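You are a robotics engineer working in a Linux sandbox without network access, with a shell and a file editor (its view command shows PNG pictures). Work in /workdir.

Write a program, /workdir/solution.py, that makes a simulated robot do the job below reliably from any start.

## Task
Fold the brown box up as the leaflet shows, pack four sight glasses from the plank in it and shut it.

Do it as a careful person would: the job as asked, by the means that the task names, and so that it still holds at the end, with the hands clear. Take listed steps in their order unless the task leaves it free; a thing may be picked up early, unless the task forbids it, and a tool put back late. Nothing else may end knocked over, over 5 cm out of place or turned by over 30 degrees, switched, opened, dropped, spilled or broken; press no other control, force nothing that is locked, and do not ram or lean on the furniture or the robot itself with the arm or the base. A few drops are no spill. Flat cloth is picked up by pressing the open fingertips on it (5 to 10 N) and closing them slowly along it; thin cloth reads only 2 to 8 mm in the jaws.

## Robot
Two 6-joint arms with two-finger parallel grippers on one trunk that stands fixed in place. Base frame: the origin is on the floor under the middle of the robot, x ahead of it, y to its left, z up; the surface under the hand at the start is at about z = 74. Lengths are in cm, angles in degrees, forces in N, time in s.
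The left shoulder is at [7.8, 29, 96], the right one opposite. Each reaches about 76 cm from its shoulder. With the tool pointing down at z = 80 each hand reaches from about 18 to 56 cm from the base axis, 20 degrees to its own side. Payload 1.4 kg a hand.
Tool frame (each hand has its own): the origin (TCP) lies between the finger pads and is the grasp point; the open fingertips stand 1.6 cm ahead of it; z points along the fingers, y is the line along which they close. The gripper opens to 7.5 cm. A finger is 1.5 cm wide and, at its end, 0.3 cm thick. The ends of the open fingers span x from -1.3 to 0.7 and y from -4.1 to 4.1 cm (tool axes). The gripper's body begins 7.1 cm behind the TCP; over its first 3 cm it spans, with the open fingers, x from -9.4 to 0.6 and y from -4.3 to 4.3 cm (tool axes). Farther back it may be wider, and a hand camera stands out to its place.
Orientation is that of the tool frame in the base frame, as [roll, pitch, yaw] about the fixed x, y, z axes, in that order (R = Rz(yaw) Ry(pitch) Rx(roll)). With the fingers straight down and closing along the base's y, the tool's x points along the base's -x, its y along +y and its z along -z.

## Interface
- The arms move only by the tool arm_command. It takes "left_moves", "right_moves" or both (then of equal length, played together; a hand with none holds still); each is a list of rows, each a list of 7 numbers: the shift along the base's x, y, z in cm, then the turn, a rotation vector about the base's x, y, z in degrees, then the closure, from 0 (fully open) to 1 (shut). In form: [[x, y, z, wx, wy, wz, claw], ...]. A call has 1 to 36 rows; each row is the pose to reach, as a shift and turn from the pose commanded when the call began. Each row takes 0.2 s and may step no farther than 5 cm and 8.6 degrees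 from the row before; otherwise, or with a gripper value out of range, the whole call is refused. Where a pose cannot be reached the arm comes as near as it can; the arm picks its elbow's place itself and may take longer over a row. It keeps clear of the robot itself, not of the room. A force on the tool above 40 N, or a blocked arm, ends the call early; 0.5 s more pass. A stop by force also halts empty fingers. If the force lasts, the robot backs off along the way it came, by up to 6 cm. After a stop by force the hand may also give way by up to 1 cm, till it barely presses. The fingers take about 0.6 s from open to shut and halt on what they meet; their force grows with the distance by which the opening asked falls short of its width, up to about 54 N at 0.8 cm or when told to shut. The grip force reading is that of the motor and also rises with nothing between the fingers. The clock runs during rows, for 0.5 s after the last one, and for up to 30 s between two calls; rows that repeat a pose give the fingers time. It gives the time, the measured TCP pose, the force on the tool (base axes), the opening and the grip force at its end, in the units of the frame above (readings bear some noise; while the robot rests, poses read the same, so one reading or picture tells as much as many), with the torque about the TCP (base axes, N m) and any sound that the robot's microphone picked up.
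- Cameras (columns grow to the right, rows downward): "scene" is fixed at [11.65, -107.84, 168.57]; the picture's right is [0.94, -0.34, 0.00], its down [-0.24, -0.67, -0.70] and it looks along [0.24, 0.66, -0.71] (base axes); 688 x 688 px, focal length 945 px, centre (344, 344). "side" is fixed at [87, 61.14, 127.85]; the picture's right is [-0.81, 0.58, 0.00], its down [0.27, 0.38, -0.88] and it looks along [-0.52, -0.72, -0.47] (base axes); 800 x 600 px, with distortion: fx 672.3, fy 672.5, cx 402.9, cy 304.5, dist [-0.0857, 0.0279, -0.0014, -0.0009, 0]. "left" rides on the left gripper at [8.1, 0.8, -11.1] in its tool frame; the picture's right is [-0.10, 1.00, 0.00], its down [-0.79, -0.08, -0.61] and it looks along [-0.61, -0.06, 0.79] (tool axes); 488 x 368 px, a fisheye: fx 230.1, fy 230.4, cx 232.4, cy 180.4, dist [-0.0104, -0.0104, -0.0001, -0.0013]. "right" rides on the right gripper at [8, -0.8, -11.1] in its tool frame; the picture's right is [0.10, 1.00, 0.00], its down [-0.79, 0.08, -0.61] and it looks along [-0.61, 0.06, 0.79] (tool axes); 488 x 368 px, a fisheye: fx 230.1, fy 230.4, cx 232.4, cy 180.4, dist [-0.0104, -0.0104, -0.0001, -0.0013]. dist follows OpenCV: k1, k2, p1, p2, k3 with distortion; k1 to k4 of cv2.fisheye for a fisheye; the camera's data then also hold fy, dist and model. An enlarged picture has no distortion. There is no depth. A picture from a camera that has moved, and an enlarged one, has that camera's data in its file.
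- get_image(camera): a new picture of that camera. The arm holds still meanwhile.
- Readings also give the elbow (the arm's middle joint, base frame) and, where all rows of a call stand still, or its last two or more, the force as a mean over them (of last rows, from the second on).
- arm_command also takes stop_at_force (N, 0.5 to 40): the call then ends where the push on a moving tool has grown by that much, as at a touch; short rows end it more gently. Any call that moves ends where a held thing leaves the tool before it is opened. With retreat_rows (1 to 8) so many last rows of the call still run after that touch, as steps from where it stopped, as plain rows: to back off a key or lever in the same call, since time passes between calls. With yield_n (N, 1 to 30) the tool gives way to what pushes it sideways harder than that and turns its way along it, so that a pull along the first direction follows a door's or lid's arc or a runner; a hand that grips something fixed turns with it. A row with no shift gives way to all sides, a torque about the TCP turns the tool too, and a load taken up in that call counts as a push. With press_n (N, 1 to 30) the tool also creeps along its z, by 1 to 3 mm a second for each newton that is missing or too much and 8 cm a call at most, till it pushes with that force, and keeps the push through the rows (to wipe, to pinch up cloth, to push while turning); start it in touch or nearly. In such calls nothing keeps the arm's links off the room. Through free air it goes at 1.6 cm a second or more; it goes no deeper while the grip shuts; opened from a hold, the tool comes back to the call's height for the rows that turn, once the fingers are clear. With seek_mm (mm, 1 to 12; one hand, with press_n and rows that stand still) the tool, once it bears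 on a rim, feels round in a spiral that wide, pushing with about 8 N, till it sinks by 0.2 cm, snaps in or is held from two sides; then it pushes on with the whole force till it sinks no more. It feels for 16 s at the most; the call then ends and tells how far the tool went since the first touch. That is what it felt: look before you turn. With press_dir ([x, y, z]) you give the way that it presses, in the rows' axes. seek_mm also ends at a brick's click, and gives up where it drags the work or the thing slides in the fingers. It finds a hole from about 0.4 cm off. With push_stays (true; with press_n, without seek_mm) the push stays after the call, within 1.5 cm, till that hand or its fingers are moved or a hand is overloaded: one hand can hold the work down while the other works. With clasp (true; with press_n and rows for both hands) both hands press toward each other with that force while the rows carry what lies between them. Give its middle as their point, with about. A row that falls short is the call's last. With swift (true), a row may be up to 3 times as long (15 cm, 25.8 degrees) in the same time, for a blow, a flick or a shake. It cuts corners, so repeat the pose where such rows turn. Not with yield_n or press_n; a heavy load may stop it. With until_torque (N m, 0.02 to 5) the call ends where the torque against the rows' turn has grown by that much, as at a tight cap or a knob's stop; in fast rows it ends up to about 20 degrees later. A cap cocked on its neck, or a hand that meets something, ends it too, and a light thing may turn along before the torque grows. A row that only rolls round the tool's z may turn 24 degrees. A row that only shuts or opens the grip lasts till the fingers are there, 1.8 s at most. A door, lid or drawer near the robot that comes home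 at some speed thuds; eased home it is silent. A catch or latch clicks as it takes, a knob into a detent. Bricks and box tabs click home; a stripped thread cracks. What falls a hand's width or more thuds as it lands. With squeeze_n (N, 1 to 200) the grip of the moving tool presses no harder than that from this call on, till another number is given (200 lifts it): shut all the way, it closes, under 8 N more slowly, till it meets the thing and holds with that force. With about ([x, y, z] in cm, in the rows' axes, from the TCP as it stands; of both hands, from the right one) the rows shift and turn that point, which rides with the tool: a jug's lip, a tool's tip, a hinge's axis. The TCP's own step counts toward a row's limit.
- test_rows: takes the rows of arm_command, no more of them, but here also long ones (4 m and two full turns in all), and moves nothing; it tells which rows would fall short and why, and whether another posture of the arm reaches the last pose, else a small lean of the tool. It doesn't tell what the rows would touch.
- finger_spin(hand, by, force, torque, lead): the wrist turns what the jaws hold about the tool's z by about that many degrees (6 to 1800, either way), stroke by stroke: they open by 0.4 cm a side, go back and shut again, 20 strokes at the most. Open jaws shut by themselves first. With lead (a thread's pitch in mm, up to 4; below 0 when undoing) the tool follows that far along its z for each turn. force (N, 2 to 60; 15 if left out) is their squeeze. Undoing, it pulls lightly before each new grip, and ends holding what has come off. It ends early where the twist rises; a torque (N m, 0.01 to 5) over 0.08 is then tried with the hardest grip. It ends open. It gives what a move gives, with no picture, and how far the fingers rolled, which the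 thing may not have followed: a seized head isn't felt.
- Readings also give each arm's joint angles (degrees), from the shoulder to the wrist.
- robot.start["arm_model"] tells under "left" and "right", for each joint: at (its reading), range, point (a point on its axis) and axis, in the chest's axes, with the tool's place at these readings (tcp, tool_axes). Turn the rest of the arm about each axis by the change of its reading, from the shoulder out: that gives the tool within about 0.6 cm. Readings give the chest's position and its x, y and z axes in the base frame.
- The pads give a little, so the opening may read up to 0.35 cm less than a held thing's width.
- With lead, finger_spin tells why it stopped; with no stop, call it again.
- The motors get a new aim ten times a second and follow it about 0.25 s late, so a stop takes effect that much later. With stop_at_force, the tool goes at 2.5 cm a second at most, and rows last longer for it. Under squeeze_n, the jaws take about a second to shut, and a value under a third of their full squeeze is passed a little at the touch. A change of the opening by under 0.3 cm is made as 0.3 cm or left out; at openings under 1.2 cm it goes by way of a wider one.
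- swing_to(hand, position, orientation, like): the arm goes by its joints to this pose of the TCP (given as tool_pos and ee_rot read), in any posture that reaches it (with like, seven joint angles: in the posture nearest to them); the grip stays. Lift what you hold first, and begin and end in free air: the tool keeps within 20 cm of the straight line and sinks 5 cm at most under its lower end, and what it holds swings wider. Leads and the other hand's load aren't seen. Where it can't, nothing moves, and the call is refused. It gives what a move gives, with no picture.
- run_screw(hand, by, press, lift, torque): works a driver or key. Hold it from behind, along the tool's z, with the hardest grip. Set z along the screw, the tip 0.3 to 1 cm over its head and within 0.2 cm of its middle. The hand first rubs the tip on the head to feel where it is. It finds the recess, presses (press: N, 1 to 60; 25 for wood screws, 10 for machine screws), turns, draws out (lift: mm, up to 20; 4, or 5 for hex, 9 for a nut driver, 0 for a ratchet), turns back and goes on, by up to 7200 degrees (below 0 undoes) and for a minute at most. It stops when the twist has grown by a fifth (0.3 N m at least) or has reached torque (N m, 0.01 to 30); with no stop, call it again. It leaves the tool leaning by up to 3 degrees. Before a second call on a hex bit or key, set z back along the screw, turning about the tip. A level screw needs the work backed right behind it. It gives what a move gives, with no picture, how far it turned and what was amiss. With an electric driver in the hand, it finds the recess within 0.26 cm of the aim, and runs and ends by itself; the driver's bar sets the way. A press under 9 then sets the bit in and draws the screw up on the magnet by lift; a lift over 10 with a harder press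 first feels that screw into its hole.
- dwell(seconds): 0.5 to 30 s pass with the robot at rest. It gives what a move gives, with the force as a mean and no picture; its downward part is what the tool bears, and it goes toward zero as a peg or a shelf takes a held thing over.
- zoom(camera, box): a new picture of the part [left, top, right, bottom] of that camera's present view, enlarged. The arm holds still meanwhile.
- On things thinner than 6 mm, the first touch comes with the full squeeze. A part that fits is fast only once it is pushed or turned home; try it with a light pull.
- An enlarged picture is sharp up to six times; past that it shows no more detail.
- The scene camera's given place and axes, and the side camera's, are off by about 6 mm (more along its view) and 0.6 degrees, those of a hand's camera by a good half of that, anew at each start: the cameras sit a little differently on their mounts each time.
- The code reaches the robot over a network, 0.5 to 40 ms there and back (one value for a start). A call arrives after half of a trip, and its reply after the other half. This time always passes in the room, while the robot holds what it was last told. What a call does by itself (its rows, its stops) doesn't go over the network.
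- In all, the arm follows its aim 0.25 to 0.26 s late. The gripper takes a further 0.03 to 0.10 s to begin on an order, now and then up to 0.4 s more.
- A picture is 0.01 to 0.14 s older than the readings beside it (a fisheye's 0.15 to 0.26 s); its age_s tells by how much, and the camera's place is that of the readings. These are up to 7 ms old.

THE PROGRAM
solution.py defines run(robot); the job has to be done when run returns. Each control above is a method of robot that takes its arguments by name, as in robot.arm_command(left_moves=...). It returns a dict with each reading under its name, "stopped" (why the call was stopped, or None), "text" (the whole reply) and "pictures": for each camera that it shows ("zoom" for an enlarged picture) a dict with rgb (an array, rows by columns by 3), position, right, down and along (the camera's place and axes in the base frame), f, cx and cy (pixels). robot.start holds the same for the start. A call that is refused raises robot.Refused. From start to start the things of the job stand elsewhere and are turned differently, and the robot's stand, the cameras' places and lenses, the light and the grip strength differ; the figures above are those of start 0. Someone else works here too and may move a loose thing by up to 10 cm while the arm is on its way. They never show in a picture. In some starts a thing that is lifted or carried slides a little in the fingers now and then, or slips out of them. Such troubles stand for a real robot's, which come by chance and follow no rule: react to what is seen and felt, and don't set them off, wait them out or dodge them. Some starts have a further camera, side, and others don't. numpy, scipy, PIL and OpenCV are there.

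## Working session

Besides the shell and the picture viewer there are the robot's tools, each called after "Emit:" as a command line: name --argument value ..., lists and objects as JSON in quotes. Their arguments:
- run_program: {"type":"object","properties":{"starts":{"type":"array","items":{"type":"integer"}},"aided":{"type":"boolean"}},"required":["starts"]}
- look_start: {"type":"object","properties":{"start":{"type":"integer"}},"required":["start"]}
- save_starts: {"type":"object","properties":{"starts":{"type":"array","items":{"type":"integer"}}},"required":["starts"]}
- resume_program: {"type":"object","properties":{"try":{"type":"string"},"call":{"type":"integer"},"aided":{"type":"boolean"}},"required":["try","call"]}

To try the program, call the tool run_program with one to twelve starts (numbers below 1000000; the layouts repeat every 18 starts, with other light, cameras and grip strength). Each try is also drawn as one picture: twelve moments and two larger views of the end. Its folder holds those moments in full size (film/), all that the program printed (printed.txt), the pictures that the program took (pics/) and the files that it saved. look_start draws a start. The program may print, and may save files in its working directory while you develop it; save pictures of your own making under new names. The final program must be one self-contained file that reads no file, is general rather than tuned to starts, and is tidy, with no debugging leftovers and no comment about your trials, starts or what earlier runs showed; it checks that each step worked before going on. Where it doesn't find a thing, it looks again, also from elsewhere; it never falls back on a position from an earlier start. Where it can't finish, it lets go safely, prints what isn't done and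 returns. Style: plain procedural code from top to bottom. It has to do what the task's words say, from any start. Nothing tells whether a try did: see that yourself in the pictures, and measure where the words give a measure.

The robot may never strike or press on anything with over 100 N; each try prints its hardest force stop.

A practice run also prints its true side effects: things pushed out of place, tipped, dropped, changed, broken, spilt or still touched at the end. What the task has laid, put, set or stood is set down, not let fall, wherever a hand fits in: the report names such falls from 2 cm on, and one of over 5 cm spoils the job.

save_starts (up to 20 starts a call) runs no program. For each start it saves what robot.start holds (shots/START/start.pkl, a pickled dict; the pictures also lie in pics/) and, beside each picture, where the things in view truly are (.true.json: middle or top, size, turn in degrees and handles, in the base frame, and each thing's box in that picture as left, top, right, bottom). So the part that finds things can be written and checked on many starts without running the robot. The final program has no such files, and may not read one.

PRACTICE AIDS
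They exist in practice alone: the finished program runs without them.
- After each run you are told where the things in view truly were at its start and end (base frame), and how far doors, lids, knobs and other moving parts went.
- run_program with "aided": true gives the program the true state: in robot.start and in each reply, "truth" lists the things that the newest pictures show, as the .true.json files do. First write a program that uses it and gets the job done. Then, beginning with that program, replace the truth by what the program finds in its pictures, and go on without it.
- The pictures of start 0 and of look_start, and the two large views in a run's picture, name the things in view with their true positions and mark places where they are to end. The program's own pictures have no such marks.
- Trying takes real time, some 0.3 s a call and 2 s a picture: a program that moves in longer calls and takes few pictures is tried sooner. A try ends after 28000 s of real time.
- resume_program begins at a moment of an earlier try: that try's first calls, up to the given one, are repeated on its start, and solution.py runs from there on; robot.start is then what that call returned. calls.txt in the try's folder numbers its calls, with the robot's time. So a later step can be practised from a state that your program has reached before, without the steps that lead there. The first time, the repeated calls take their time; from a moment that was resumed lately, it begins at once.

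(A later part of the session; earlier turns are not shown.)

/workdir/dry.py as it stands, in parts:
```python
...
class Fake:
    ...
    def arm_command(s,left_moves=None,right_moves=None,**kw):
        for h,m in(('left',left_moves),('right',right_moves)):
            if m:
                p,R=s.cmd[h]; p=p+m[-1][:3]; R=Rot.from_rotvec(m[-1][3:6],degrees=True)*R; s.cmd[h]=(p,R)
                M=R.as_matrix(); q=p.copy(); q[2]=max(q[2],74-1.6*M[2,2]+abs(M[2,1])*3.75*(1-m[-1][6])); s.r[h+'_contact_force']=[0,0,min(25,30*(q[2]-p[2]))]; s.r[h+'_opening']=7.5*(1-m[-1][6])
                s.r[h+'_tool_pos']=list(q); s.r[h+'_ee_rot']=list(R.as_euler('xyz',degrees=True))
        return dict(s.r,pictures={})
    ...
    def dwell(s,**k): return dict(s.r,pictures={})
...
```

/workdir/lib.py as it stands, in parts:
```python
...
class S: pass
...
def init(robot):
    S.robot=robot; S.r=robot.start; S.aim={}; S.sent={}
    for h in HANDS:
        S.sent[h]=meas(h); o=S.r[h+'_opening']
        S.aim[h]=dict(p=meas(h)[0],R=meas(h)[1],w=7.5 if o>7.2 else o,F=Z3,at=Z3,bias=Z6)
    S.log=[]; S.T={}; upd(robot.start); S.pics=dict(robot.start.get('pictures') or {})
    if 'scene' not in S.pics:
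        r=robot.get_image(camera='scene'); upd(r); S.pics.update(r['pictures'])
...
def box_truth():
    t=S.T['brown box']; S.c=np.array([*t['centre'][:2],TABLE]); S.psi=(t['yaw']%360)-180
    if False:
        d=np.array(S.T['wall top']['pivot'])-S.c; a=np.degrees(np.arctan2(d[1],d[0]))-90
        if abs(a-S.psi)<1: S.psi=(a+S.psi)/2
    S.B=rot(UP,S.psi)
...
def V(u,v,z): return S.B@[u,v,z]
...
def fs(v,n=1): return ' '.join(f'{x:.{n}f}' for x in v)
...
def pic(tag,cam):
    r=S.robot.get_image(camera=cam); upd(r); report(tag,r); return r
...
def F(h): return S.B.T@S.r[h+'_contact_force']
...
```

```bash
cd /workdir && ls && cat lib.py && cat e1.py
```

```text
dry.py
e1.py
e2.py
e_compass.py
e_sweep.py
fitcoll.py
fitflex.py
fitk.py
flex.pkl
kin.py
lg.py
lib.py
lib_old.py
log.pkl
log2.pkl
mk.sh
mont.py
pics
rect.py
runs
shots
solution.py
start0
t.py
view
import numpy as np, cv2, pickle, time, re
from scipy.spatial.transform import Rotation as Rot
np.set_printoptions(precision=2,suppress=True,linewidth=170)
TABLE=74.0
UP=np.array([0,0,1.]); EX=np.array([1.,0,0]); EY=np.array([0,1.,0]); Z3=np.zeros(3); Z6=np.zeros(6)
HANDS=('left','right')
class S: pass
def unit(v):
    v=np.asarray(v,float); return v/np.linalg.norm(v)
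def rot(axis,deg):
    x,y,z=unit(axis); K=np.array([[0,-z,y],[z,0,-x],[-y,x,0]]); a=np.radians(deg)
    return np.eye(3)+np.sin(a)*K+(1-np.cos(a))*K@K
def rotvec(R): return np.degrees(Rot.from_matrix(R).as_rotvec())
def from_rpy(a): return Rot.from_euler('xyz',a,degrees=True).as_matrix()
def sind(a): return np.sin(np.radians(a))
def cosd(a): return np.cos(np.radians(a))
FLIP=np.diag([-1.,1,-1])
def ik(h,tip,R):
    s=1 if h=='left' else -1
    W=np.asarray(tip)-18.23*R[:,2]-4.4*R[:,0]
    d=W[:2]-[6,30*s]; a=np.degrees(np.arctan2(d[1],d[0]))
    M=rot(UP,-a)@R@FLIP
    pit,rol,yw=np.degrees([np.arctan2(M[0,2],M[2,2]),-np.arcsin(np.clip(M[1,2],-1,1)),np.arctan2(M[1,0],M[1,1])])
    r=np.hypot(*d)-2+7.4*sind(pit); z=W[2]-96+7.4*cosd(pit)
    L1,L2=26.4,np.hypot(24.5,6); c=(r*r+z*z-L1*L1-L2*L2)/(2*L1*L2)
    if abs(c)>1: return None
    b=np.arccos(c)
    q2=np.degrees(np.arctan2(r,z)-np.arctan2(L2*np.sin(b),L1+L2*np.cos(b)))
    q3=np.degrees(b+np.arctan2(6,24.5))
    return np.array([a,q2,q3,pit-q2-q3+180,rol,yw])
def fk(h,q):
    s=1 if h=='left' else -1
    Z=rot(UP,q[0]); b=np.array([6,30*s,96.]); sh=b+2*Z[:,0]
    A=Z@rot(EY,q[1]); el=sh+26.4*A[:,2]; B=Z@rot(EY,q[1]+q[2]-90); j4=el+B@[24.5,0,6]
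    C=Z@rot(EY,q[1]+q[2]+q[3]-180); W=j4-7.4*C[:,2]; M=C@rot(EX,q[4])@rot(UP,q[5]); R=M@FLIP
    return W+18.23*R[:,2]+4.4*R[:,0],R,np.array([b,sh,el,j4,W,W]),np.array([UP,Z[:,1],Z[:,1],Z[:,1],C[:,0],M[:,2]]),(C,B,A)
STIFF=np.array([260,470,330,16,18,13.])
def deflect(h,x):
    """command that leaves the point `at` of the tool at p while force F acts on it"""
    R=x['R']; tip=x['p']-R@x['at']; q=ik(h,tip,R)
    if q is None: return tip,R
    _,_,pts,ax,_=fk(h,q)
    tau=np.sum(ax*np.cross((x['p']-pts)/100,x['F']),1)
    return fk(h,q-np.degrees(tau/STIFF)+x['bias'])[:2]
LO=np.array([-140,-88,2,-88,-88,-118.]); HI=np.array([140,118,175,88,88,118.])
def margin(h,tip,R):
    q=ik(h,tip,R)
    if q is None: return -99
    pts=np.asarray(tip)+(np.array([[8.1,0,-12.7],[-4.4,0,-14],[-4.4,0,-20],[-9.4,0,-9.5]])@R.T)
    d=np.linalg.norm(np.maximum(np.abs(pts-[4.1,0,82.3])-[12.2,43,2.6],0),axis=1)-[2.5,4,5,2.5]
    return min(np.minimum(q-LO,HI-q).min(),(q[2]-13.8-10)/3,d.min())
CAPS=[(0,[-.2,0,1.2],[-1.2,0,-5],.5),(0,[-.5,0,-6],[-9.5,0,-6],1.2),(0,[1,3.9,-8.7],[-9.5,4.2,-7.3],.6),(0,[1,-3.9,-8.7],[-9.5,-4.2,-7.3],.6),
(0,[-4.4,0,-10],[-4.4,0,-16.6],2.9),(0,[-2,0,-11.2],[9,0,-12],1.),(1,[0,0,0],[.5,0,-7.9],3.3),(1,[2.6,0,-5],[7.2,0,-7.1],3.3),(2,[-24.5,0,.5],[.5,0,0],4.1),(3,[0,0,0],[0,0,-26],4.5)]
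CP=np.array([np.linspace(c[1],c[2],9) for c in CAPS]); CF=[c[0] for c in CAPS]; CR=np.repeat([c[3] for c in CAPS],9)
def balls(h,tip,R):
    q=ik(h,tip,R)
    if q is None: return None
    _,_,pts,_,(C,B,A)=fk(h,q)
    fr=[(tip-1.6*R[:,2],R),(pts[3],C),(pts[3],B),(pts[2],A)]
    return np.vstack([fr[f][0]+c@fr[f][1].T for f,c in zip(CF,CP)])
def gap(l,r):
    a,b=balls('left',*l[:2]),balls('right',*r[:2])
    if a is None or b is None: return 99
    return (np.linalg.norm(a[:,None]-b[None],axis=2)-CR[:,None]-CR[None]).min()
def tool(cam_az,lean_az=0,lean=0):
    """fingers down, camera side toward azimuth cam_az, then the tips swung toward lean_az by lean"""
    R=rot(UP,cam_az)@np.diag([1.,-1,-1])
    return rot(rot(UP,lean_az)@[0,-1,0],lean)@R
def init(robot):
    S.robot=robot; S.r=robot.start; S.aim={}; S.sent={}
    for h in HANDS:
        S.sent[h]=meas(h); o=S.r[h+'_opening']
        S.aim[h]=dict(p=meas(h)[0],R=meas(h)[1],w=7.5 if o>7.2 else o,F=Z3,at=Z3,bias=Z6)
    S.log=[]; S.T={}; upd(robot.start); S.pics=dict(robot.start.get('pictures') or {})
    if 'scene' not in S.pics:
        r=robot.get_image(camera='scene'); upd(r); S.pics.update(r['pictures'])
def upd(r):
    for t in r.get('truth') or []: S.T[t['name'].replace('brown box ','')]=t
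def meas(h):
    R=from_rpy(S.r[h+'_ee_rot']); return np.array(S.r[h+'_tool_pos'])+1.6*R[:,2],R
def W(p=None,R=None,w=None,F=None,at=None,n=None,bias=None):
    return {k:(np.asarray(v,float) if k!='n' else v) for k,v in dict(p=p,R=R,w=w,F=F,at=at,n=n,bias=bias).items() if v is not None}
def blend(a,b,t):
    o={k:a[k]+(b[k]-a[k])*t for k in ('p','w','F','at','bias')}
    o['R']=Rot.from_rotvec(rotvec(b['R']@a['R'].T)*t,degrees=True).as_matrix()@a['R']
    return o
def rows_for(h,ways,step,turn):
    a=S.aim[h]; out=[]
    for w in ways:
        b={**a,**w}
        ca,cb=[deflect(h,x) for x in (a,b)]
        n=max(w.get('n',1),int(np.ceil(max(np.linalg.norm(cb[0]-ca[0])/step,np.linalg.norm(rotvec(cb[1]@ca[1].T))/turn)-1e-6)))
        out+=[blend(a,b,k/n) for k in range(1,n+1)]; a=out[-1]
    return out
def move(left=None,right=None,step=3.5,turn=7.5,**kw):
    seq={h:rows_for(h,w,step,turn) for h,w in (('left',left),('right',right)) if w}
    n=max(len(v) for v in seq.values())
    for h in seq: seq[h]+=[seq[h][-1]]*(n-len(seq[h]))
    cmd={h:[deflect(h,x) for x in seq[h]] for h in seq}
    i=0; big=3 if kw.get('swift') else 1
    while i<n:
        prev={h:cmd[h][i-1] if i else S.sent[h] for h in seq}
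        if any(np.linalg.norm(cmd[h][i][0]-prev[h][0])>4.5*big or np.linalg.norm(rotvec(cmd[h][i][1]@prev[h][1].T))>8.5*big for h in seq):
            for h in seq:
                (p0,R0),(p1,R1)=prev[h],cmd[h][i]
                cmd[h].insert(i,((p0+p1)/2,Rot.from_rotvec(rotvec(R1@R0.T)/2,degrees=True).as_matrix()@R0)); seq[h].insert(i,seq[h][i])
            n+=1
        else: i+=1
    for h in seq:
        m=[margin(h,p,R) for p,R in cmd[h]]
        if min(m)<0: print('UNREACH',h,np.argmin(m),len(m),round(min(m),1))
    m=[gap(*[cmd[h][i] if h in seq else S.sent[h] for h in HANDS]) for i in range(n)]
    if min(m)<0.7: print('UNREACH gap',np.argmin(m),n,round(min(m),1))
    i=0
    while i<n:
        a={}; j=min(n,i+36)
        for h in seq:
            p0,R0=S.sent[h]
            a[h+'_moves']=[[*map(float,(p-1.6*R[:,2])-(p0-1.6*R0[:,2])),*map(float,rotvec(R@R0.T)),float(np.clip(1-x['w']/7.5,0,1))] for (p,R),x in zip(cmd[h][i:j],seq[h][i:j])]
        S.r=S.robot.arm_command(**a,**kw)
        for h in seq: S.sent[h]=cmd[h][j-1]; S.aim[h]=seq[h][j-1]
        S.log.append((dict(S.sent),{k:v for k,v in S.r.items() if k not in ('text','pictures')},kw)); pickle.dump(S.log,open('log2.pkl','wb'))
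        extra=[k for k in S.r if not k.startswith(('left_','right_','chest','stopped')) and k not in ('text','time','pictures','truth') and 'allow a turn' not in k and 'so far' not in k]
        if extra: print('   note',{k:str(S.r[k])[:80] for k in extra})
        if any('reach' in k for k in extra): raise RuntimeError('reach')
        if S.r['stopped']:
            print('STOP',S.r['stopped'][11:60])
            for h in (HANDS if 'limit' in S.r['stopped'] else seq): S.sent[h]=meas(h)
            if 'left the tool' in S.r['stopped']:
                i+=max(0,int(re.search(r'row (\d+)',S.r['stopped']).group(1))-2); continue
            for h in (HANDS if 'limit' in S.r['stopped'] else seq): S.aim[h]={**S.aim[h],'p':here(h),'R':meas(h)[1],'F':Z3,'bias':Z6}
            break
        i=j
    return S.r
def mv(h,ways,**kw): return move(**{h:ways},**kw)
def box_truth():
    t=S.T['brown box']; S.c=np.array([*t['centre'][:2],TABLE]); S.psi=(t['yaw']%360)-180
    if False:
        d=np.array(S.T['wall top']['pivot'])-S.c; a=np.degrees(np.arctan2(d[1],d[0]))-90
        if abs(a-S.psi)<1: S.psi=(a+S.psi)/2
    S.B=rot(UP,S.psi)
def P(u,v,z): return S.c+S.B@[u,v,z]
def V(u,v,z): return S.B@[u,v,z]
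def Tl(cam_az,lean_az=0,lean=0): return S.B@tool(cam_az,lean_az,lean)
def fs(v,n=1): return ' '.join(f'{x:.{n}f}' for x in v)
def show(tag,h):
    p,R=meas(h); a=S.aim[h]
    print(f'{tag} {h[0]}',fs(loc(h),2),'|e',fs(S.B.T@(here(h)-a['p'])),'|r',fs(S.B.T@rotvec(R@a['R'].T),0),'|F',fs(F(h),0),'|',S.r[h+'_opening'],S.r[h+'_finger_force'])
def proj(p,X):
    d=np.asarray(X)-p['position']; z=d@p['along']
    return np.array([p['cx']+p['f']*(d@p['right'])/z,p['cy']+p['f']*(d@p['down'])/z])
def snap(tag,X=None,half=20,cam='scene'):
    if X is None: X=P(0,0,3)
    p=S.pics[cam]; c=proj(p,X); s=half*p['f']/np.linalg.norm(np.asarray(X)-p['position'])
    H,Wd=p['rgb'].shape[:2]
    r=S.robot.zoom(camera=cam,box=[int(v) for v in [max(0,c[0]-s),max(0,c[1]-s),min(Wd,c[0]+s),min(H,c[1]+s)]])
    upd(r); report(tag,r); return r
def pic(tag,cam):
    r=S.robot.get_image(camera=cam); upd(r); report(tag,r); return r
SHORT={'right':'N','left':'F','front':'f','back':'b','side':'S','ear':'E','wall':'W','lid':'L','wing':'w','flap':'t','top':'T','inner':'I'}
def report(tag,r):
    o=[]
    for t in r.get('truth') or []:
        n=t['name'].replace('brown box ','')
        if 'now' in t and abs(t['now'])>0.5: o.append(f"{''.join(SHORT.get(x,x) for x in n.split())} {t['now']:.0f}")
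        if n=='brown box': o.append(f"box {t['centre'][0]} {t['centre'][1]} {t['yaw']%360-180:.0f}"+(f" tilt {t['tilt']}" if t['tilt'] else ''))
    print('==',tag,'; '.join(o))
def loc(h): return S.B.T@(here(h)-S.c)
def F(h): return S.B.T@S.r[h+'_contact_force']
def here(h):
    p,R=meas(h); return p+R@S.aim[h]['at']
def force(h): return np.array(S.r[h+'_contact_force'])
def trim(h,tol=.15,n=3):
    for i in range(n):
        a=S.aim[h]
        if np.linalg.norm(here(h)-a['p'])<tol: break
        qa,qm=ik(h,a['p']-a['R']@a['at'],a['R']),ik(h,*meas(h))
        if qa is None or qm is None: break
        mv(h,[W(bias=a['bias']+np.clip(qa-qm,-3,3))])
def touch(h,level=4.,dz=.2,n=14):
    f0=force(h)[2]
    for i in range(n):
        mv(h,[W(S.aim[h]['p']-dz*UP)])
        if force(h)[2]-f0>level and here(h)[2]-S.aim[h]['p'][2]>.05: return True
    print('no touch'); return False
def push(h,want,n=4,tol=2.5):
    """bring the force on the tool to `want` where it stands"""
    mv(h,[W(here(h),F=want,n=3)])
    for i in range(n):
        d=want-force(h)
        if np.linalg.norm(d)<tol: break
        mv(h,[W(here(h),F=S.aim[h]['F']+.6*d,n=2)])
def land(h,p,R,w,at=Z3,high=4):
    mv(h,[W(p+high*UP,R,w,Z3,at,bias=Z6),W(p+1.0*UP)]); trim(h); return touch(h)
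def floc(h,side):
    p,R=meas(h); return S.B.T@(p+R[:,1]*side*S.r[h+'_opening']/2-S.c)
def crease(th): return np.interp(th,[0,15,180],[0,15,81])*.2
def drag(h,to):
    land(h,P(0,-5,.3),Tl(270),7.5); push(h,8*UP); p=S.aim[h]['p']; f=S.aim[h]['F']; d=np.r_[to-S.c[:2],0]
    mv(h,[W(F=f-5*unit(d)),W(p+d)],step=.7); mv(h,[W(F=Z3),W(S.aim[h]['p']+7*UP)]); snap('drag'); box_truth()
    if 'Fake' in str(S.robot): S.c=np.r_[to,74]; S.T['brown box']['centre']=[*to,74]
def load_offset(h):
    R=meas(h)[1]; M=np.array(S.r[h+'_moment'])*100+np.cross(-1.6*R[:,2],force(h))
    return np.cross(UP,M)/max(5,force(h)[2])
def wallway(s,th,v,th0,z0,lean0,r=2.8):
    lean=np.interp(th,[50,130],[lean0,0])
    if th<=90:
        off=np.interp(th,[th0,90],[4.23*sind(th0),1.0])
        e=np.array([8.25+4.25*cosd(th)+.15*sind(th)+.33-off*sind(lean),z0+4.23*sind(th)-off])
    else:
        rr=np.interp(th,[90,130],[3.2,r])
        e=np.array([8.25+rr*cosd(th)+.45*sind(th),z0+rr*sind(th)-.3*cosd(th)])
    f=np.interp(th,[th0,th0+15,180],[0,12.6+.2*th0,50])/(4.23 if th<=90 else rr)
    Ft=f*np.array([sind(th),-cosd(th)])+np.interp(th,[35,70],[8,0])*np.array([cosd(th),sind(th)])
    R=rot(V(0,s,0),-lean)@Tl(90,90,22)
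    R=rot(V(0,-s,0),-lean)@Tl(90,90,22)
    return W(P(s*e[0],v,e[1]),R,0,V(s*Ft[0],0,Ft[1]))
def sweep(s,th0,lean0):
    v=-4; h='right'
    land('left',P(-s*2.5,v+6,.3),Tl(215,-60,32),0); push('left',23*UP)
    w=wallway(s,th0,v,th0,0,lean0)
    land('right',P(s*13.8,v,.3),w['R'],0); z0=loc('right')[2]; show('pre','right')
    w=wallway(s,th0,v,th0,z0,lean0)
    mv('right',[W(P(s*13.8,v,z0),F=V(2*s,0,2)),W(w['p']),{**w,'F':w['F']+2*UP}],step=.25)
    for i in range(4):
        d=11-s*F(h)[0]
        if d<1.5: break
        mv(h,[W(F=S.aim[h]['F']+V(s*d*.8,0,0),n=2)])
    show('c','right'); extra=S.aim[h]['F']-w['F']; extra[2]=0; dp=here(h)-w['p']; print('extra',extra,dp)
    def way(t):
        x=wallway(s,t,v,th0,z0,lean0); k=np.interp(t,[40,80],[1,0]); return {**x,'F':x['F']+k*extra}
    a=th0
    for b in (40,90):
        mv('right',[way(t) for t in np.linspace(a,b,(b-a)//8+1)[1:]],step=1); a=b
        show(b,'right'); pic(b,'side')
    for T in (0,1,2,5):
        for i in range(T): S.r=S.robot.dwell(seconds=30)
        show(T,h); pic('held','side')
        mv('right',[way(80),W(P(s*10.5,v,3.2),F=Z3),W(P(s*13,v,2.5))],step=1.5); pic('rel','side')
        mv('right',[W(P(s*11.5,v,2.3)),way(70),way(80),way(90)],step=1)
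    mv('right',[way(80),W(P(s*10.5,v,3.2),F=Z3),W(P(s*13,v,2.5))],step=1.5)
    for i in range(3): S.r=S.robot.dwell(seconds=30)
    pic('waited','side')
def run(robot):
    init(robot); pic('a','side'); box_truth()
    mv('right',[W(P(-13,-4,9),w=0)])
    sweep(-1,13,12)
```

```bash
cd /workdir; cat e_compass.py; cat e_sweep.py; cat mk.sh dry.py
```

```text
def repoint(h,at):
    a=S.aim[h]; S.aim[h]={**a,'p':a['p']+a['R']@(at-a['at']),'at':at}
def compass(h,cam,out,uv,N,sq,top,t0=-9,turn=8,**kw):
    o=V(cosd(out),sind(out),0)
    side=-np.sign(Tl(cam)[:,1]@o); outer=np.array([0,-side*3.75,0])
    land(h,P(*uv,0),Tl(cam,out,t0),7.5,at=outer); push(h,7*UP,2); txt=f'{fs(loc(h))}'
    mv(h,[W(F=S.aim[h]['F']+4*o),W(S.aim[h]['p']-1.4*o)],step=.2); txt+=f' > {fs(loc(h))} F {fs(F(h),0)}'; push(h,N*UP)
    def more(): return S.aim[h]['F']+.7*(N-force(h)[2])*UP
    for i in range(24):
        t0+=.7; mv(h,[W(R=Tl(cam,out,t0),F=more())],squeeze_n=200)
        if load_offset(h)@o<1.5: break
    txt+=f' t0 {t0:.1f} lo {load_offset(h)@o:.1f}'
    repoint(h,Z3); w=7.5
    while w>5.3 and S.r[h+'_finger_force']<sq*.8:
        w-=.35; mv(h,[W(w=w,F=more())]); txt+=f" w{S.r[h+'_finger_force']:.0f}"
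    w0=S.r[h+'_opening']; repoint(h,np.array([0,side*w0/2,0])); S.aim[h]['w']=0.
    print(txt,f"w0 {w0}")
    for t in range(7,top+1,7):
        mv(h,[W(R=Tl(cam,out,t+t0),F=more()+(4*o if t in (14,21) else 0))],turn=4,squeeze_n=sq,**kw)
        print(f"{t}: {S.r[h+'_opening']}/{S.r[h+'_finger_force']:.0f} F",fs(F(h),0),end=' ')
        if t%14==0 or t==top: snap('',P(*uv,1),7)
        if S.r[h+'_opening']<3.5: break
    w=S.r[h+'_opening']; S.aim[h]['w']=w; a=S.aim[h]
    mv(h,[W(w=min(7.5,w+.8),F=Z3,n=2),W(a['p']+1.5*UP,w=7.5,n=2),W(a['p']+6*UP,Tl(cam,out,15))],squeeze_n=200); snap('rel',P(*uv,1),7); box_truth()
    return t0
def run(robot):
    init(robot); box_truth()
    move(right=[W(P(0,-5,12),Tl(270))],left=[W([25,20,95],tool(180))])
    drag('right',np.array([40.5,-17]))
    for out,u,v in ((180,-13.0,-11),(0,13.4,-11)):
        t0=-3
        for i in range(1):
            t0=compass('right',270,out,(u,v),27,14,35,max(-7,t0-4))
        mv('right',[W(P(0,0,10),Tl(270),at=Z3)])
def wallway(s,th,v,th0,z0,lean0,r=2.8):
    lean=np.interp(th,[50,130],[lean0,0])
    if th<=90:
        off=np.interp(th,[th0,90],[4.23*sind(th0),1.0])
        e=np.array([8.25+4.25*cosd(th)+.15*sind(th)+.33-off*sind(lean),z0+4.23*sind(th)-off])
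    else:
        rr=np.interp(th,[90,130],[3.2,r])
        e=np.array([8.25+rr*cosd(th)+.45*sind(th),z0+rr*sind(th)-.3*cosd(th)])
    f=np.interp(th,[th0,th0+15,180],[0,12.6+.2*th0,50])/(4.23 if th<=90 else rr)
    Ft=f*np.array([sind(th),-cosd(th)])+np.interp(th,[35,70],[8,0])*np.array([cosd(th),sind(th)])
    R=rot(V(0,s,0),-lean)@Tl(90,90,22)
    R=rot(V(0,-s,0),-lean)@Tl(90,90,22)
    return W(P(s*e[0],v,e[1]),R,0,V(s*Ft[0],0,Ft[1]))
def sweep(s,th0,lean0):
    v=-4
    land('left',P(-s*2.5,v+6,.3),Tl(215,-60,32),0); push('left',23*UP)
    w=wallway(s,th0,v,th0,0,lean0); print('lean',fs(S.B.T@w['R'][:,2]))
    land('right',P(s*14,v,.3),w['R'],0); z0=loc('right')[2]+.05; show('pre','right')
    w=wallway(s,th0,v,th0,z0,lean0)
    mv('right',[W(P(s*14,v,z0),F=Z3),W(w['p']),w],step=.4); show('c','right'); snap('c',P(s*9,v,2),9)
    a=th0
    for b in (40,90,130,160):
        mv('right',[wallway(s,t,v,th0,z0,lean0) for t in np.linspace(a,b,(b-a)//8+1)[1:]],step=1); a=b
        show(b,'right'); print('   holder',fs(F('left'),0),end=' '); pic(b,'side' if s<0 else 'left')
    mv('right',[wallway(s,t,v,th0,z0,lean0) for t in (140,120,100,80)]+[W(P(s*11,v,4),F=Z3),W(P(s*11,v,9))],step=1.5)
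    mv('left',[W(F=Z3),W(S.aim['left']['p']+8*UP)]); pic('rel','side'); box_truth()
def run(robot):
    init(robot); pic('a','side'); box_truth()
    move(right=[W(P(8,-6,12),Tl(200)),W(P(10,-6,10),Tl(90,90,22),0)],left=[W(P(0,8,12),Tl(215,-60,32),0)])
    sweep(1,11,0)
    mv('right',[W(P(-13,-4,9))])
    sweep(-1,10,12)
#!/bin/bash
cd /workdir; cat lib.py "$@" > solution.py
import sys,pickle,json,glob,runpy,numpy as np,io,contextlib
from scipy.spatial.transform import Rotation as Rot
class Fake:
    class Refused(Exception): pass
    def __init__(s,n):
        s.start=pickle.load(open(f'/workdir/shots/{n}/start.pkl','rb'))
        s.truth=[t for f in glob.glob(f'/workdir/shots/{n}/pics/*.true.json') for t in json.load(open(f))['things']]
        s.start['truth']=s.truth; s.r={k:v for k,v in s.start.items() if k not in('pictures','truth','arm_model')}
        s.cmd={h:(np.array(s.r[h+'_tool_pos']),Rot.from_euler('xyz',s.r[h+'_ee_rot'],degrees=True)) for h in('left','right')}
    def arm_command(s,left_moves=None,right_moves=None,**kw):
        for h,m in(('left',left_moves),('right',right_moves)):
            if m:
                p,R=s.cmd[h]; p=p+m[-1][:3]; R=Rot.from_rotvec(m[-1][3:6],degrees=True)*R; s.cmd[h]=(p,R)
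                M=R.as_matrix(); q=p.copy(); q[2]=max(q[2],74-1.6*M[2,2]+abs(M[2,1])*3.75*(1-m[-1][6])); s.r[h+'_contact_force']=[0,0,min(25,30*(q[2]-p[2]))]; s.r[h+'_opening']=7.5*(1-m[-1][6])
                s.r[h+'_tool_pos']=list(q); s.r[h+'_ee_rot']=list(R.as_euler('xyz',degrees=True))
        return dict(s.r,pictures={})
    def zoom(s,**k): return dict(pictures={})
    def get_image(s,**k): return dict(pictures={})
    def dwell(s,**k): return dict(s.r,pictures={})
for n in sys.argv[1:]:
    o=io.StringIO()
    with contextlib.redirect_stdout(o): runpy.run_path('/workdir/solution.py')['run'](Fake(int(n)))
    L=o.getvalue().splitlines()
    print(n,[(l,L[i+1][:14] if i+1<len(L) else '') for i,l in enumerate(L) if 'UNREACH' in l][:6])
```

Emit:
resume_program --try "039_start15" --call 171 --aided true

```text
start 15: the program ran to its end; ended at 546 s after 60 calls; force stops 1, the hardest at 40 N; side effects: sg box is still touched; picture: runs/041_start15/film.png
truly, at the start (base frame, cm): brown box middle [43.7, -16.9, 74.1], turned -174.0 degrees; sight glass middle [48.5, 8.7, 75.8], turned 80.0 degrees; brown box inside top [43.7, -17.1, 74.3], turned -174.0 degrees; sight glass middle [32.5, 8.7, 75.8], turned 0.0 degrees; sight glass middle [56.5, 8.7, 75.8], turned 120.0 degrees; sight glass middle [40.5, 8.7, 75.8], turned 40.0 degrees; plank middle [44.5, 8.7, 74.4], turned -90.0 degrees; brown box right side middle [33.4, -18.0, 74.1], turned to 0.0 degrees (shut 90.0, open 0.0); brown box right front ear middle [32.3, -7.0, 74.1], turned to -0.0 degrees (shut 90.0, open 0.0); brown box inner wall middle [42.1, -1.3, 74.1], turned to 0.0 degrees (shut 90.0, open 0.0); brown box wall top middle [42.3, -3.7, 74.1], turned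 to -0.0 degrees (shut 90.0, open 0.0); brown box front wall middle [42.6, -6.2, 74.1], turned to -0.0 degrees (shut 90.0, open 0.0); brown box right back ear middle [34.5, -28.7, 74.1], turned to 0.0 degrees (shut 90.0, open 0.0); brown box back wall middle [44.8, -27.7, 74.1], turned to -0.0 degrees (shut 90.0, open 0.0); brown box left front ear middle [52.8, -4.9, 74.1], turned to -0.0 degrees (shut 90.0, open 0.0); duster middle [64.8, 21.9, 76.0], its own corners [[53.0, 22.4, 74.1], [65.1, 27.8, 74.1], [76.0, 13.9, 76.5], [72.8, 23.3, 75.8]], 21% lying open
truly, at the end (base frame, cm): brown box middle [44.2, -17.7, 74.1], turned -166.0 degrees; sight glass middle [48.5, 8.7, 75.8], turned 80.0 degrees; brown box inside top [44.2, -17.9, 74.3], turned -166.0 degrees; sight glass middle [32.5, 8.7, 75.8], turned 0.0 degrees; sight glass middle [56.5, 8.7, 75.8], turned 120.0 degrees; sight glass middle [40.5, 8.7, 75.8], turned 40.0 degrees; brown box right side middle [34.2, -20.2, 74.7], turned to 14.1 degrees (shut 90.0, open 0.0); brown box front wall middle [41.6, -7.2, 74.2], turned to 0.2 degrees (shut 90.0, open 0.0); brown box left side middle [52.6, -15.6, 76.3], turned to 76.1 degrees (shut 90.0, open 0.0); brown box wall top middle [41.0, -4.8, 74.2], turned to -0.0 degrees (shut 90.0, open 0.0); brown box right back ear middle [36.9, -30.6, 75.1], turned to 9.4 degrees (shut 90.0, open 0.0); brown box left front ear middle [50.3, -4.9, 76.1], turned to -8.9 degrees (shut 90.0, open 0.0); brown box inner wall middle [40.4, -2.4, 74.2], turned to -0.0 degrees (shut 90.0, open 0.0); brown box back wall middle [46.8, -28.2, 74.1], turned to 0.0 degrees (shut 90.0, open 0.0); brown box right front ear middle [31.6, -9.5, 74.7], turned to -0.2 degrees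 (shut 90.0, open 0.0); brown box left back ear middle [55.5, -26.0, 76.1], turned to -8.9 degrees (shut 90.0, open 0.0)
truly, parts that move: brown box right side turns from 90 (shut) to 0 (open) degrees: 0 at the start, 0 to 28.9 on the way, 14.1 at the end; brown box right front ear turns from 90 (shut) to 0 (open) degrees: -0 at the start, -0.2 to -0 on the way, -0.2 at the end; brown box inner wall turns from 90 (shut) to 0 (open) degrees: 0 at the start, 0 to 0 on the way, -0 at the end; brown box wall top turns from 90 (shut) to 0 (open) degrees: -0 at the start, -0 to -0 on the way, -0 at the end; brown box front wall turns from 90 (shut) to 0 (open) degrees: -0 at the start, -0.1 to 0.6 on the way, 0.2 at the end; brown box right back ear turns from 90 (shut) to 0 (open) degrees: 0 at the start, 0 to 9.4 on the way, 9.4 at the end; brown box back wall turns from 90 (shut) to 0 (open) degrees: -0 at the start, -0 to 0.2 on the way, 0 at the end; brown box left front ear turns from 90 (shut) to 0 (open) degrees: -0 at the start, -20.8 to -0 on the way, -8.9 at the end
== a box 40.8 -17.9 9; FS 77; NS 14; NbE 9; FfE -9; FbE -9
pre r -13.87 -3.86 0.35 |e -0.1 0.1 0.3 |r 1 1 0 |F -3 -2 7 | 0.0 41.5
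c r -12.26 -4.18 0.37 |e 0.3 -0.2 0.0 |r -0 -0 0 |F -11 -5 7 | 0.0 41.2
extra [-4.36 -0.69  0.  ] [ 0.32 -0.13  0.02]
STOP row 4 (left hand): the force on the tool passed i
40 r -11.89 -4.46 0.64 |e 0.0 0.0 0.0 |r 0 0 0 |F -0 0 1 | 0.0 40.6
== 40 box 41.5 -18.1 10; NS 15; FS 77; NbE 9; fW 1; FfE -9; FbE -9
90 r -6.29 -4.57 3.72 |e 2.3 -0.6 0.1 |r -1 -6 -1 |F -2 -0 0 | 0.0 40.9
== 90 box 44.4 -17.5 14; NS 14; NbE 9; FS 76; FfE -9; FbE -9
0 r -6.29 -4.57 3.72 |e 2.3 -0.6 0.1 |r -1 -6 -1 |F -2 -0 0 | 0.0 40.9
== held box 44.4 -17.5 14; NS 14; NbE 9; FS 76; FfE -9; FbE -9
== rel box 44.4 -17.5 14; NS 14; FS 76; NbE 9; FfE -9; FbE -9
1 r -5.95 -4.31 3.97 |e 2.7 -0.3 0.4 |r -0 -7 -0 |F 0 0 -0 | 0.0 40.8
== held box 44.4 -17.6 14; NS 14; NbE 9; FS 76; FfE -9; FbE -9
== rel box 44.4 -17.6 14; NS 14; FS 76; NbE 9; FfE -9; FbE -9
2 r -6.02 -4.32 4.00 |e 2.6 -0.3 0.4 |r -0 -6 -1 |F -1 -1 -1 | 0.0 41.1
== held box 44.3 -17.6 14; NS 14; NbE 9; FS 76; FfE -9; FbE -9
== rel box 44.3 -17.6 14; NS 14; FS 76; NbE 9; FfE -9; FbE -9
5 r -5.89 -4.44 3.88 |e 2.7 -0.4 0.3 |r -0 -6 -1 |F -1 0 -0 | 0.0 40.7
== held box 44.2 -17.7 14; NS 14; NbE 9; FS 76; FfE -9; FbE -9
== rel box 44.2 -17.7 14; NS 14; FS 76; NbE 9; FfE -9; FbE -9
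== waited box 44.2 -17.7 14; NS 14; FS 76; NbE 9; FfE -9; FbE -9
```

```bash
cd /workdir && sed -n 128,172p runs/039_start15/calls.txt | cut -c1-110; grep -n "==" runs/039_start15/printed.txt | head -20
```

```text
128 123.6 s get_image
129 125.4 s arm_command
130 125.4 s get_image
131 126.5 s arm_command
132 126.5 s get_image
133 129.9 s arm_command
134 131.6 s arm_command
135 131.6 s get_image
136 133.6 s arm_command
137 134.7 s arm_command
138 135.7 s arm_command
139 136.4 s arm_command
140 137.1 s arm_command
141 137.8 s arm_command
142 138.5 s arm_command
143 139.3 s arm_command
144 140.0 s arm_command
145 140.7 s arm_command
146 141.4 s arm_command
147 142.6 s arm_command
148 143.5 s arm_command
149 144.6 s arm_command
150 145.4 s arm_command
151 146.1 s arm_command
152 146.8 s arm_command
153 147.5 s arm_command
154 148.3 s arm_command
155 149.0 s arm_command
156 149.7 s arm_command
157 150.5 s arm_command
158 151.2 s arm_command
159 154.3 s arm_command
160 154.3 s zoom
161 155.5 s arm_command
162 155.5 s get_image
163 157.3 s arm_command
164 157.3 s get_image
165 159.0 s arm_command
166 159.1 s get_image
167 160.2 s arm_command
168 160.2 s get_image
169 163.6 s arm_command
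170 165.3 s arm_command
171 165.3 s get_image
1:== a box 40.5 -17.6 7; FS 11; NS 10; FbE 6; NbE 9
6:== c box 40.6 -17.8 7; FS 13; FbE 6; NS 10; NbE 9
8:   holder -0 1 23 == 40 box 40.6 -17.8 7; FS 31; FbE 6; NS 10; NbE 9
10:   holder 0 -1 22 == 90 box 40.6 -17.9 7; FS 86; FbE 6; NS 10; NbE 9
12:   holder -0 1 23 == 130 box 40.5 -17.8 7; FS 138; FbE -5; NS 10; FfE -6; NbE 9
14:   holder 0 0 20 == 160 box 40.5 -17.8 7; FS 145; FbE -21; NS 10; FfE -21; NbE 9
15:== rel box 40.5 -17.8 7; FS 77; FbE -9; NS 10; FfE -9; NbE 9
19:== c box 40.5 -17.8 7; NS 10; NbE 9; FS 77; FfE -9; FbE -9
21:   holder 2 -3 18 == 40 box 40.7 -17.9 8; NS 29; NbE 9; FS 77; FfE -9; FbE -9
23:   holder 0 -2 19 == 90 box 40.8 -17.9 9; FS 77; NS 14; NbE 9; FfE -9; FbE -9
25:   holder 1 -2 21 == 130 box 40.8 -17.9 9; FS 77; NbE 9; NS 14; FfE -9; FbE -9
27:   holder 1 -2 19 == 160 box 40.8 -17.9 9; FS 77; NbE 9; NS 14; FfE -9; FbE -9
28:== rel box 40.8 -17.9 9; FS 77; NS 14; NbE 9; FfE -9; FbE -9
```

```bash
cd /workdir && cat > e1.py <<'EOF'
def run(robot):
    init(robot); pic('a','side'); box_truth()
    def sh(d,n=4):
        d=np.array(d,float)
        S.r=robot.arm_command(right_moves=[[*map(float,d*k/n),0,0,0,1] for k in range(1,n+1)])
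    out=V(3.5,0,-.8)
    t0=S.r['time']
    for T in (0,10,20,30,60,120,240):
        while T>0:
            S.r=robot.dwell(seconds=min(T,30)); T-=30
        print('t',round(S.r['time']-t0),fs(F('right')),end=' '); pic('held','side')
        sh(out); pic('rel','side'); sh(-out)
    sh(out)
    for T in range(4):
        S.r=robot.dwell(seconds=30); pic('wait','side')
EOF
./mk.sh e1.py
```

```text
(no output)
```

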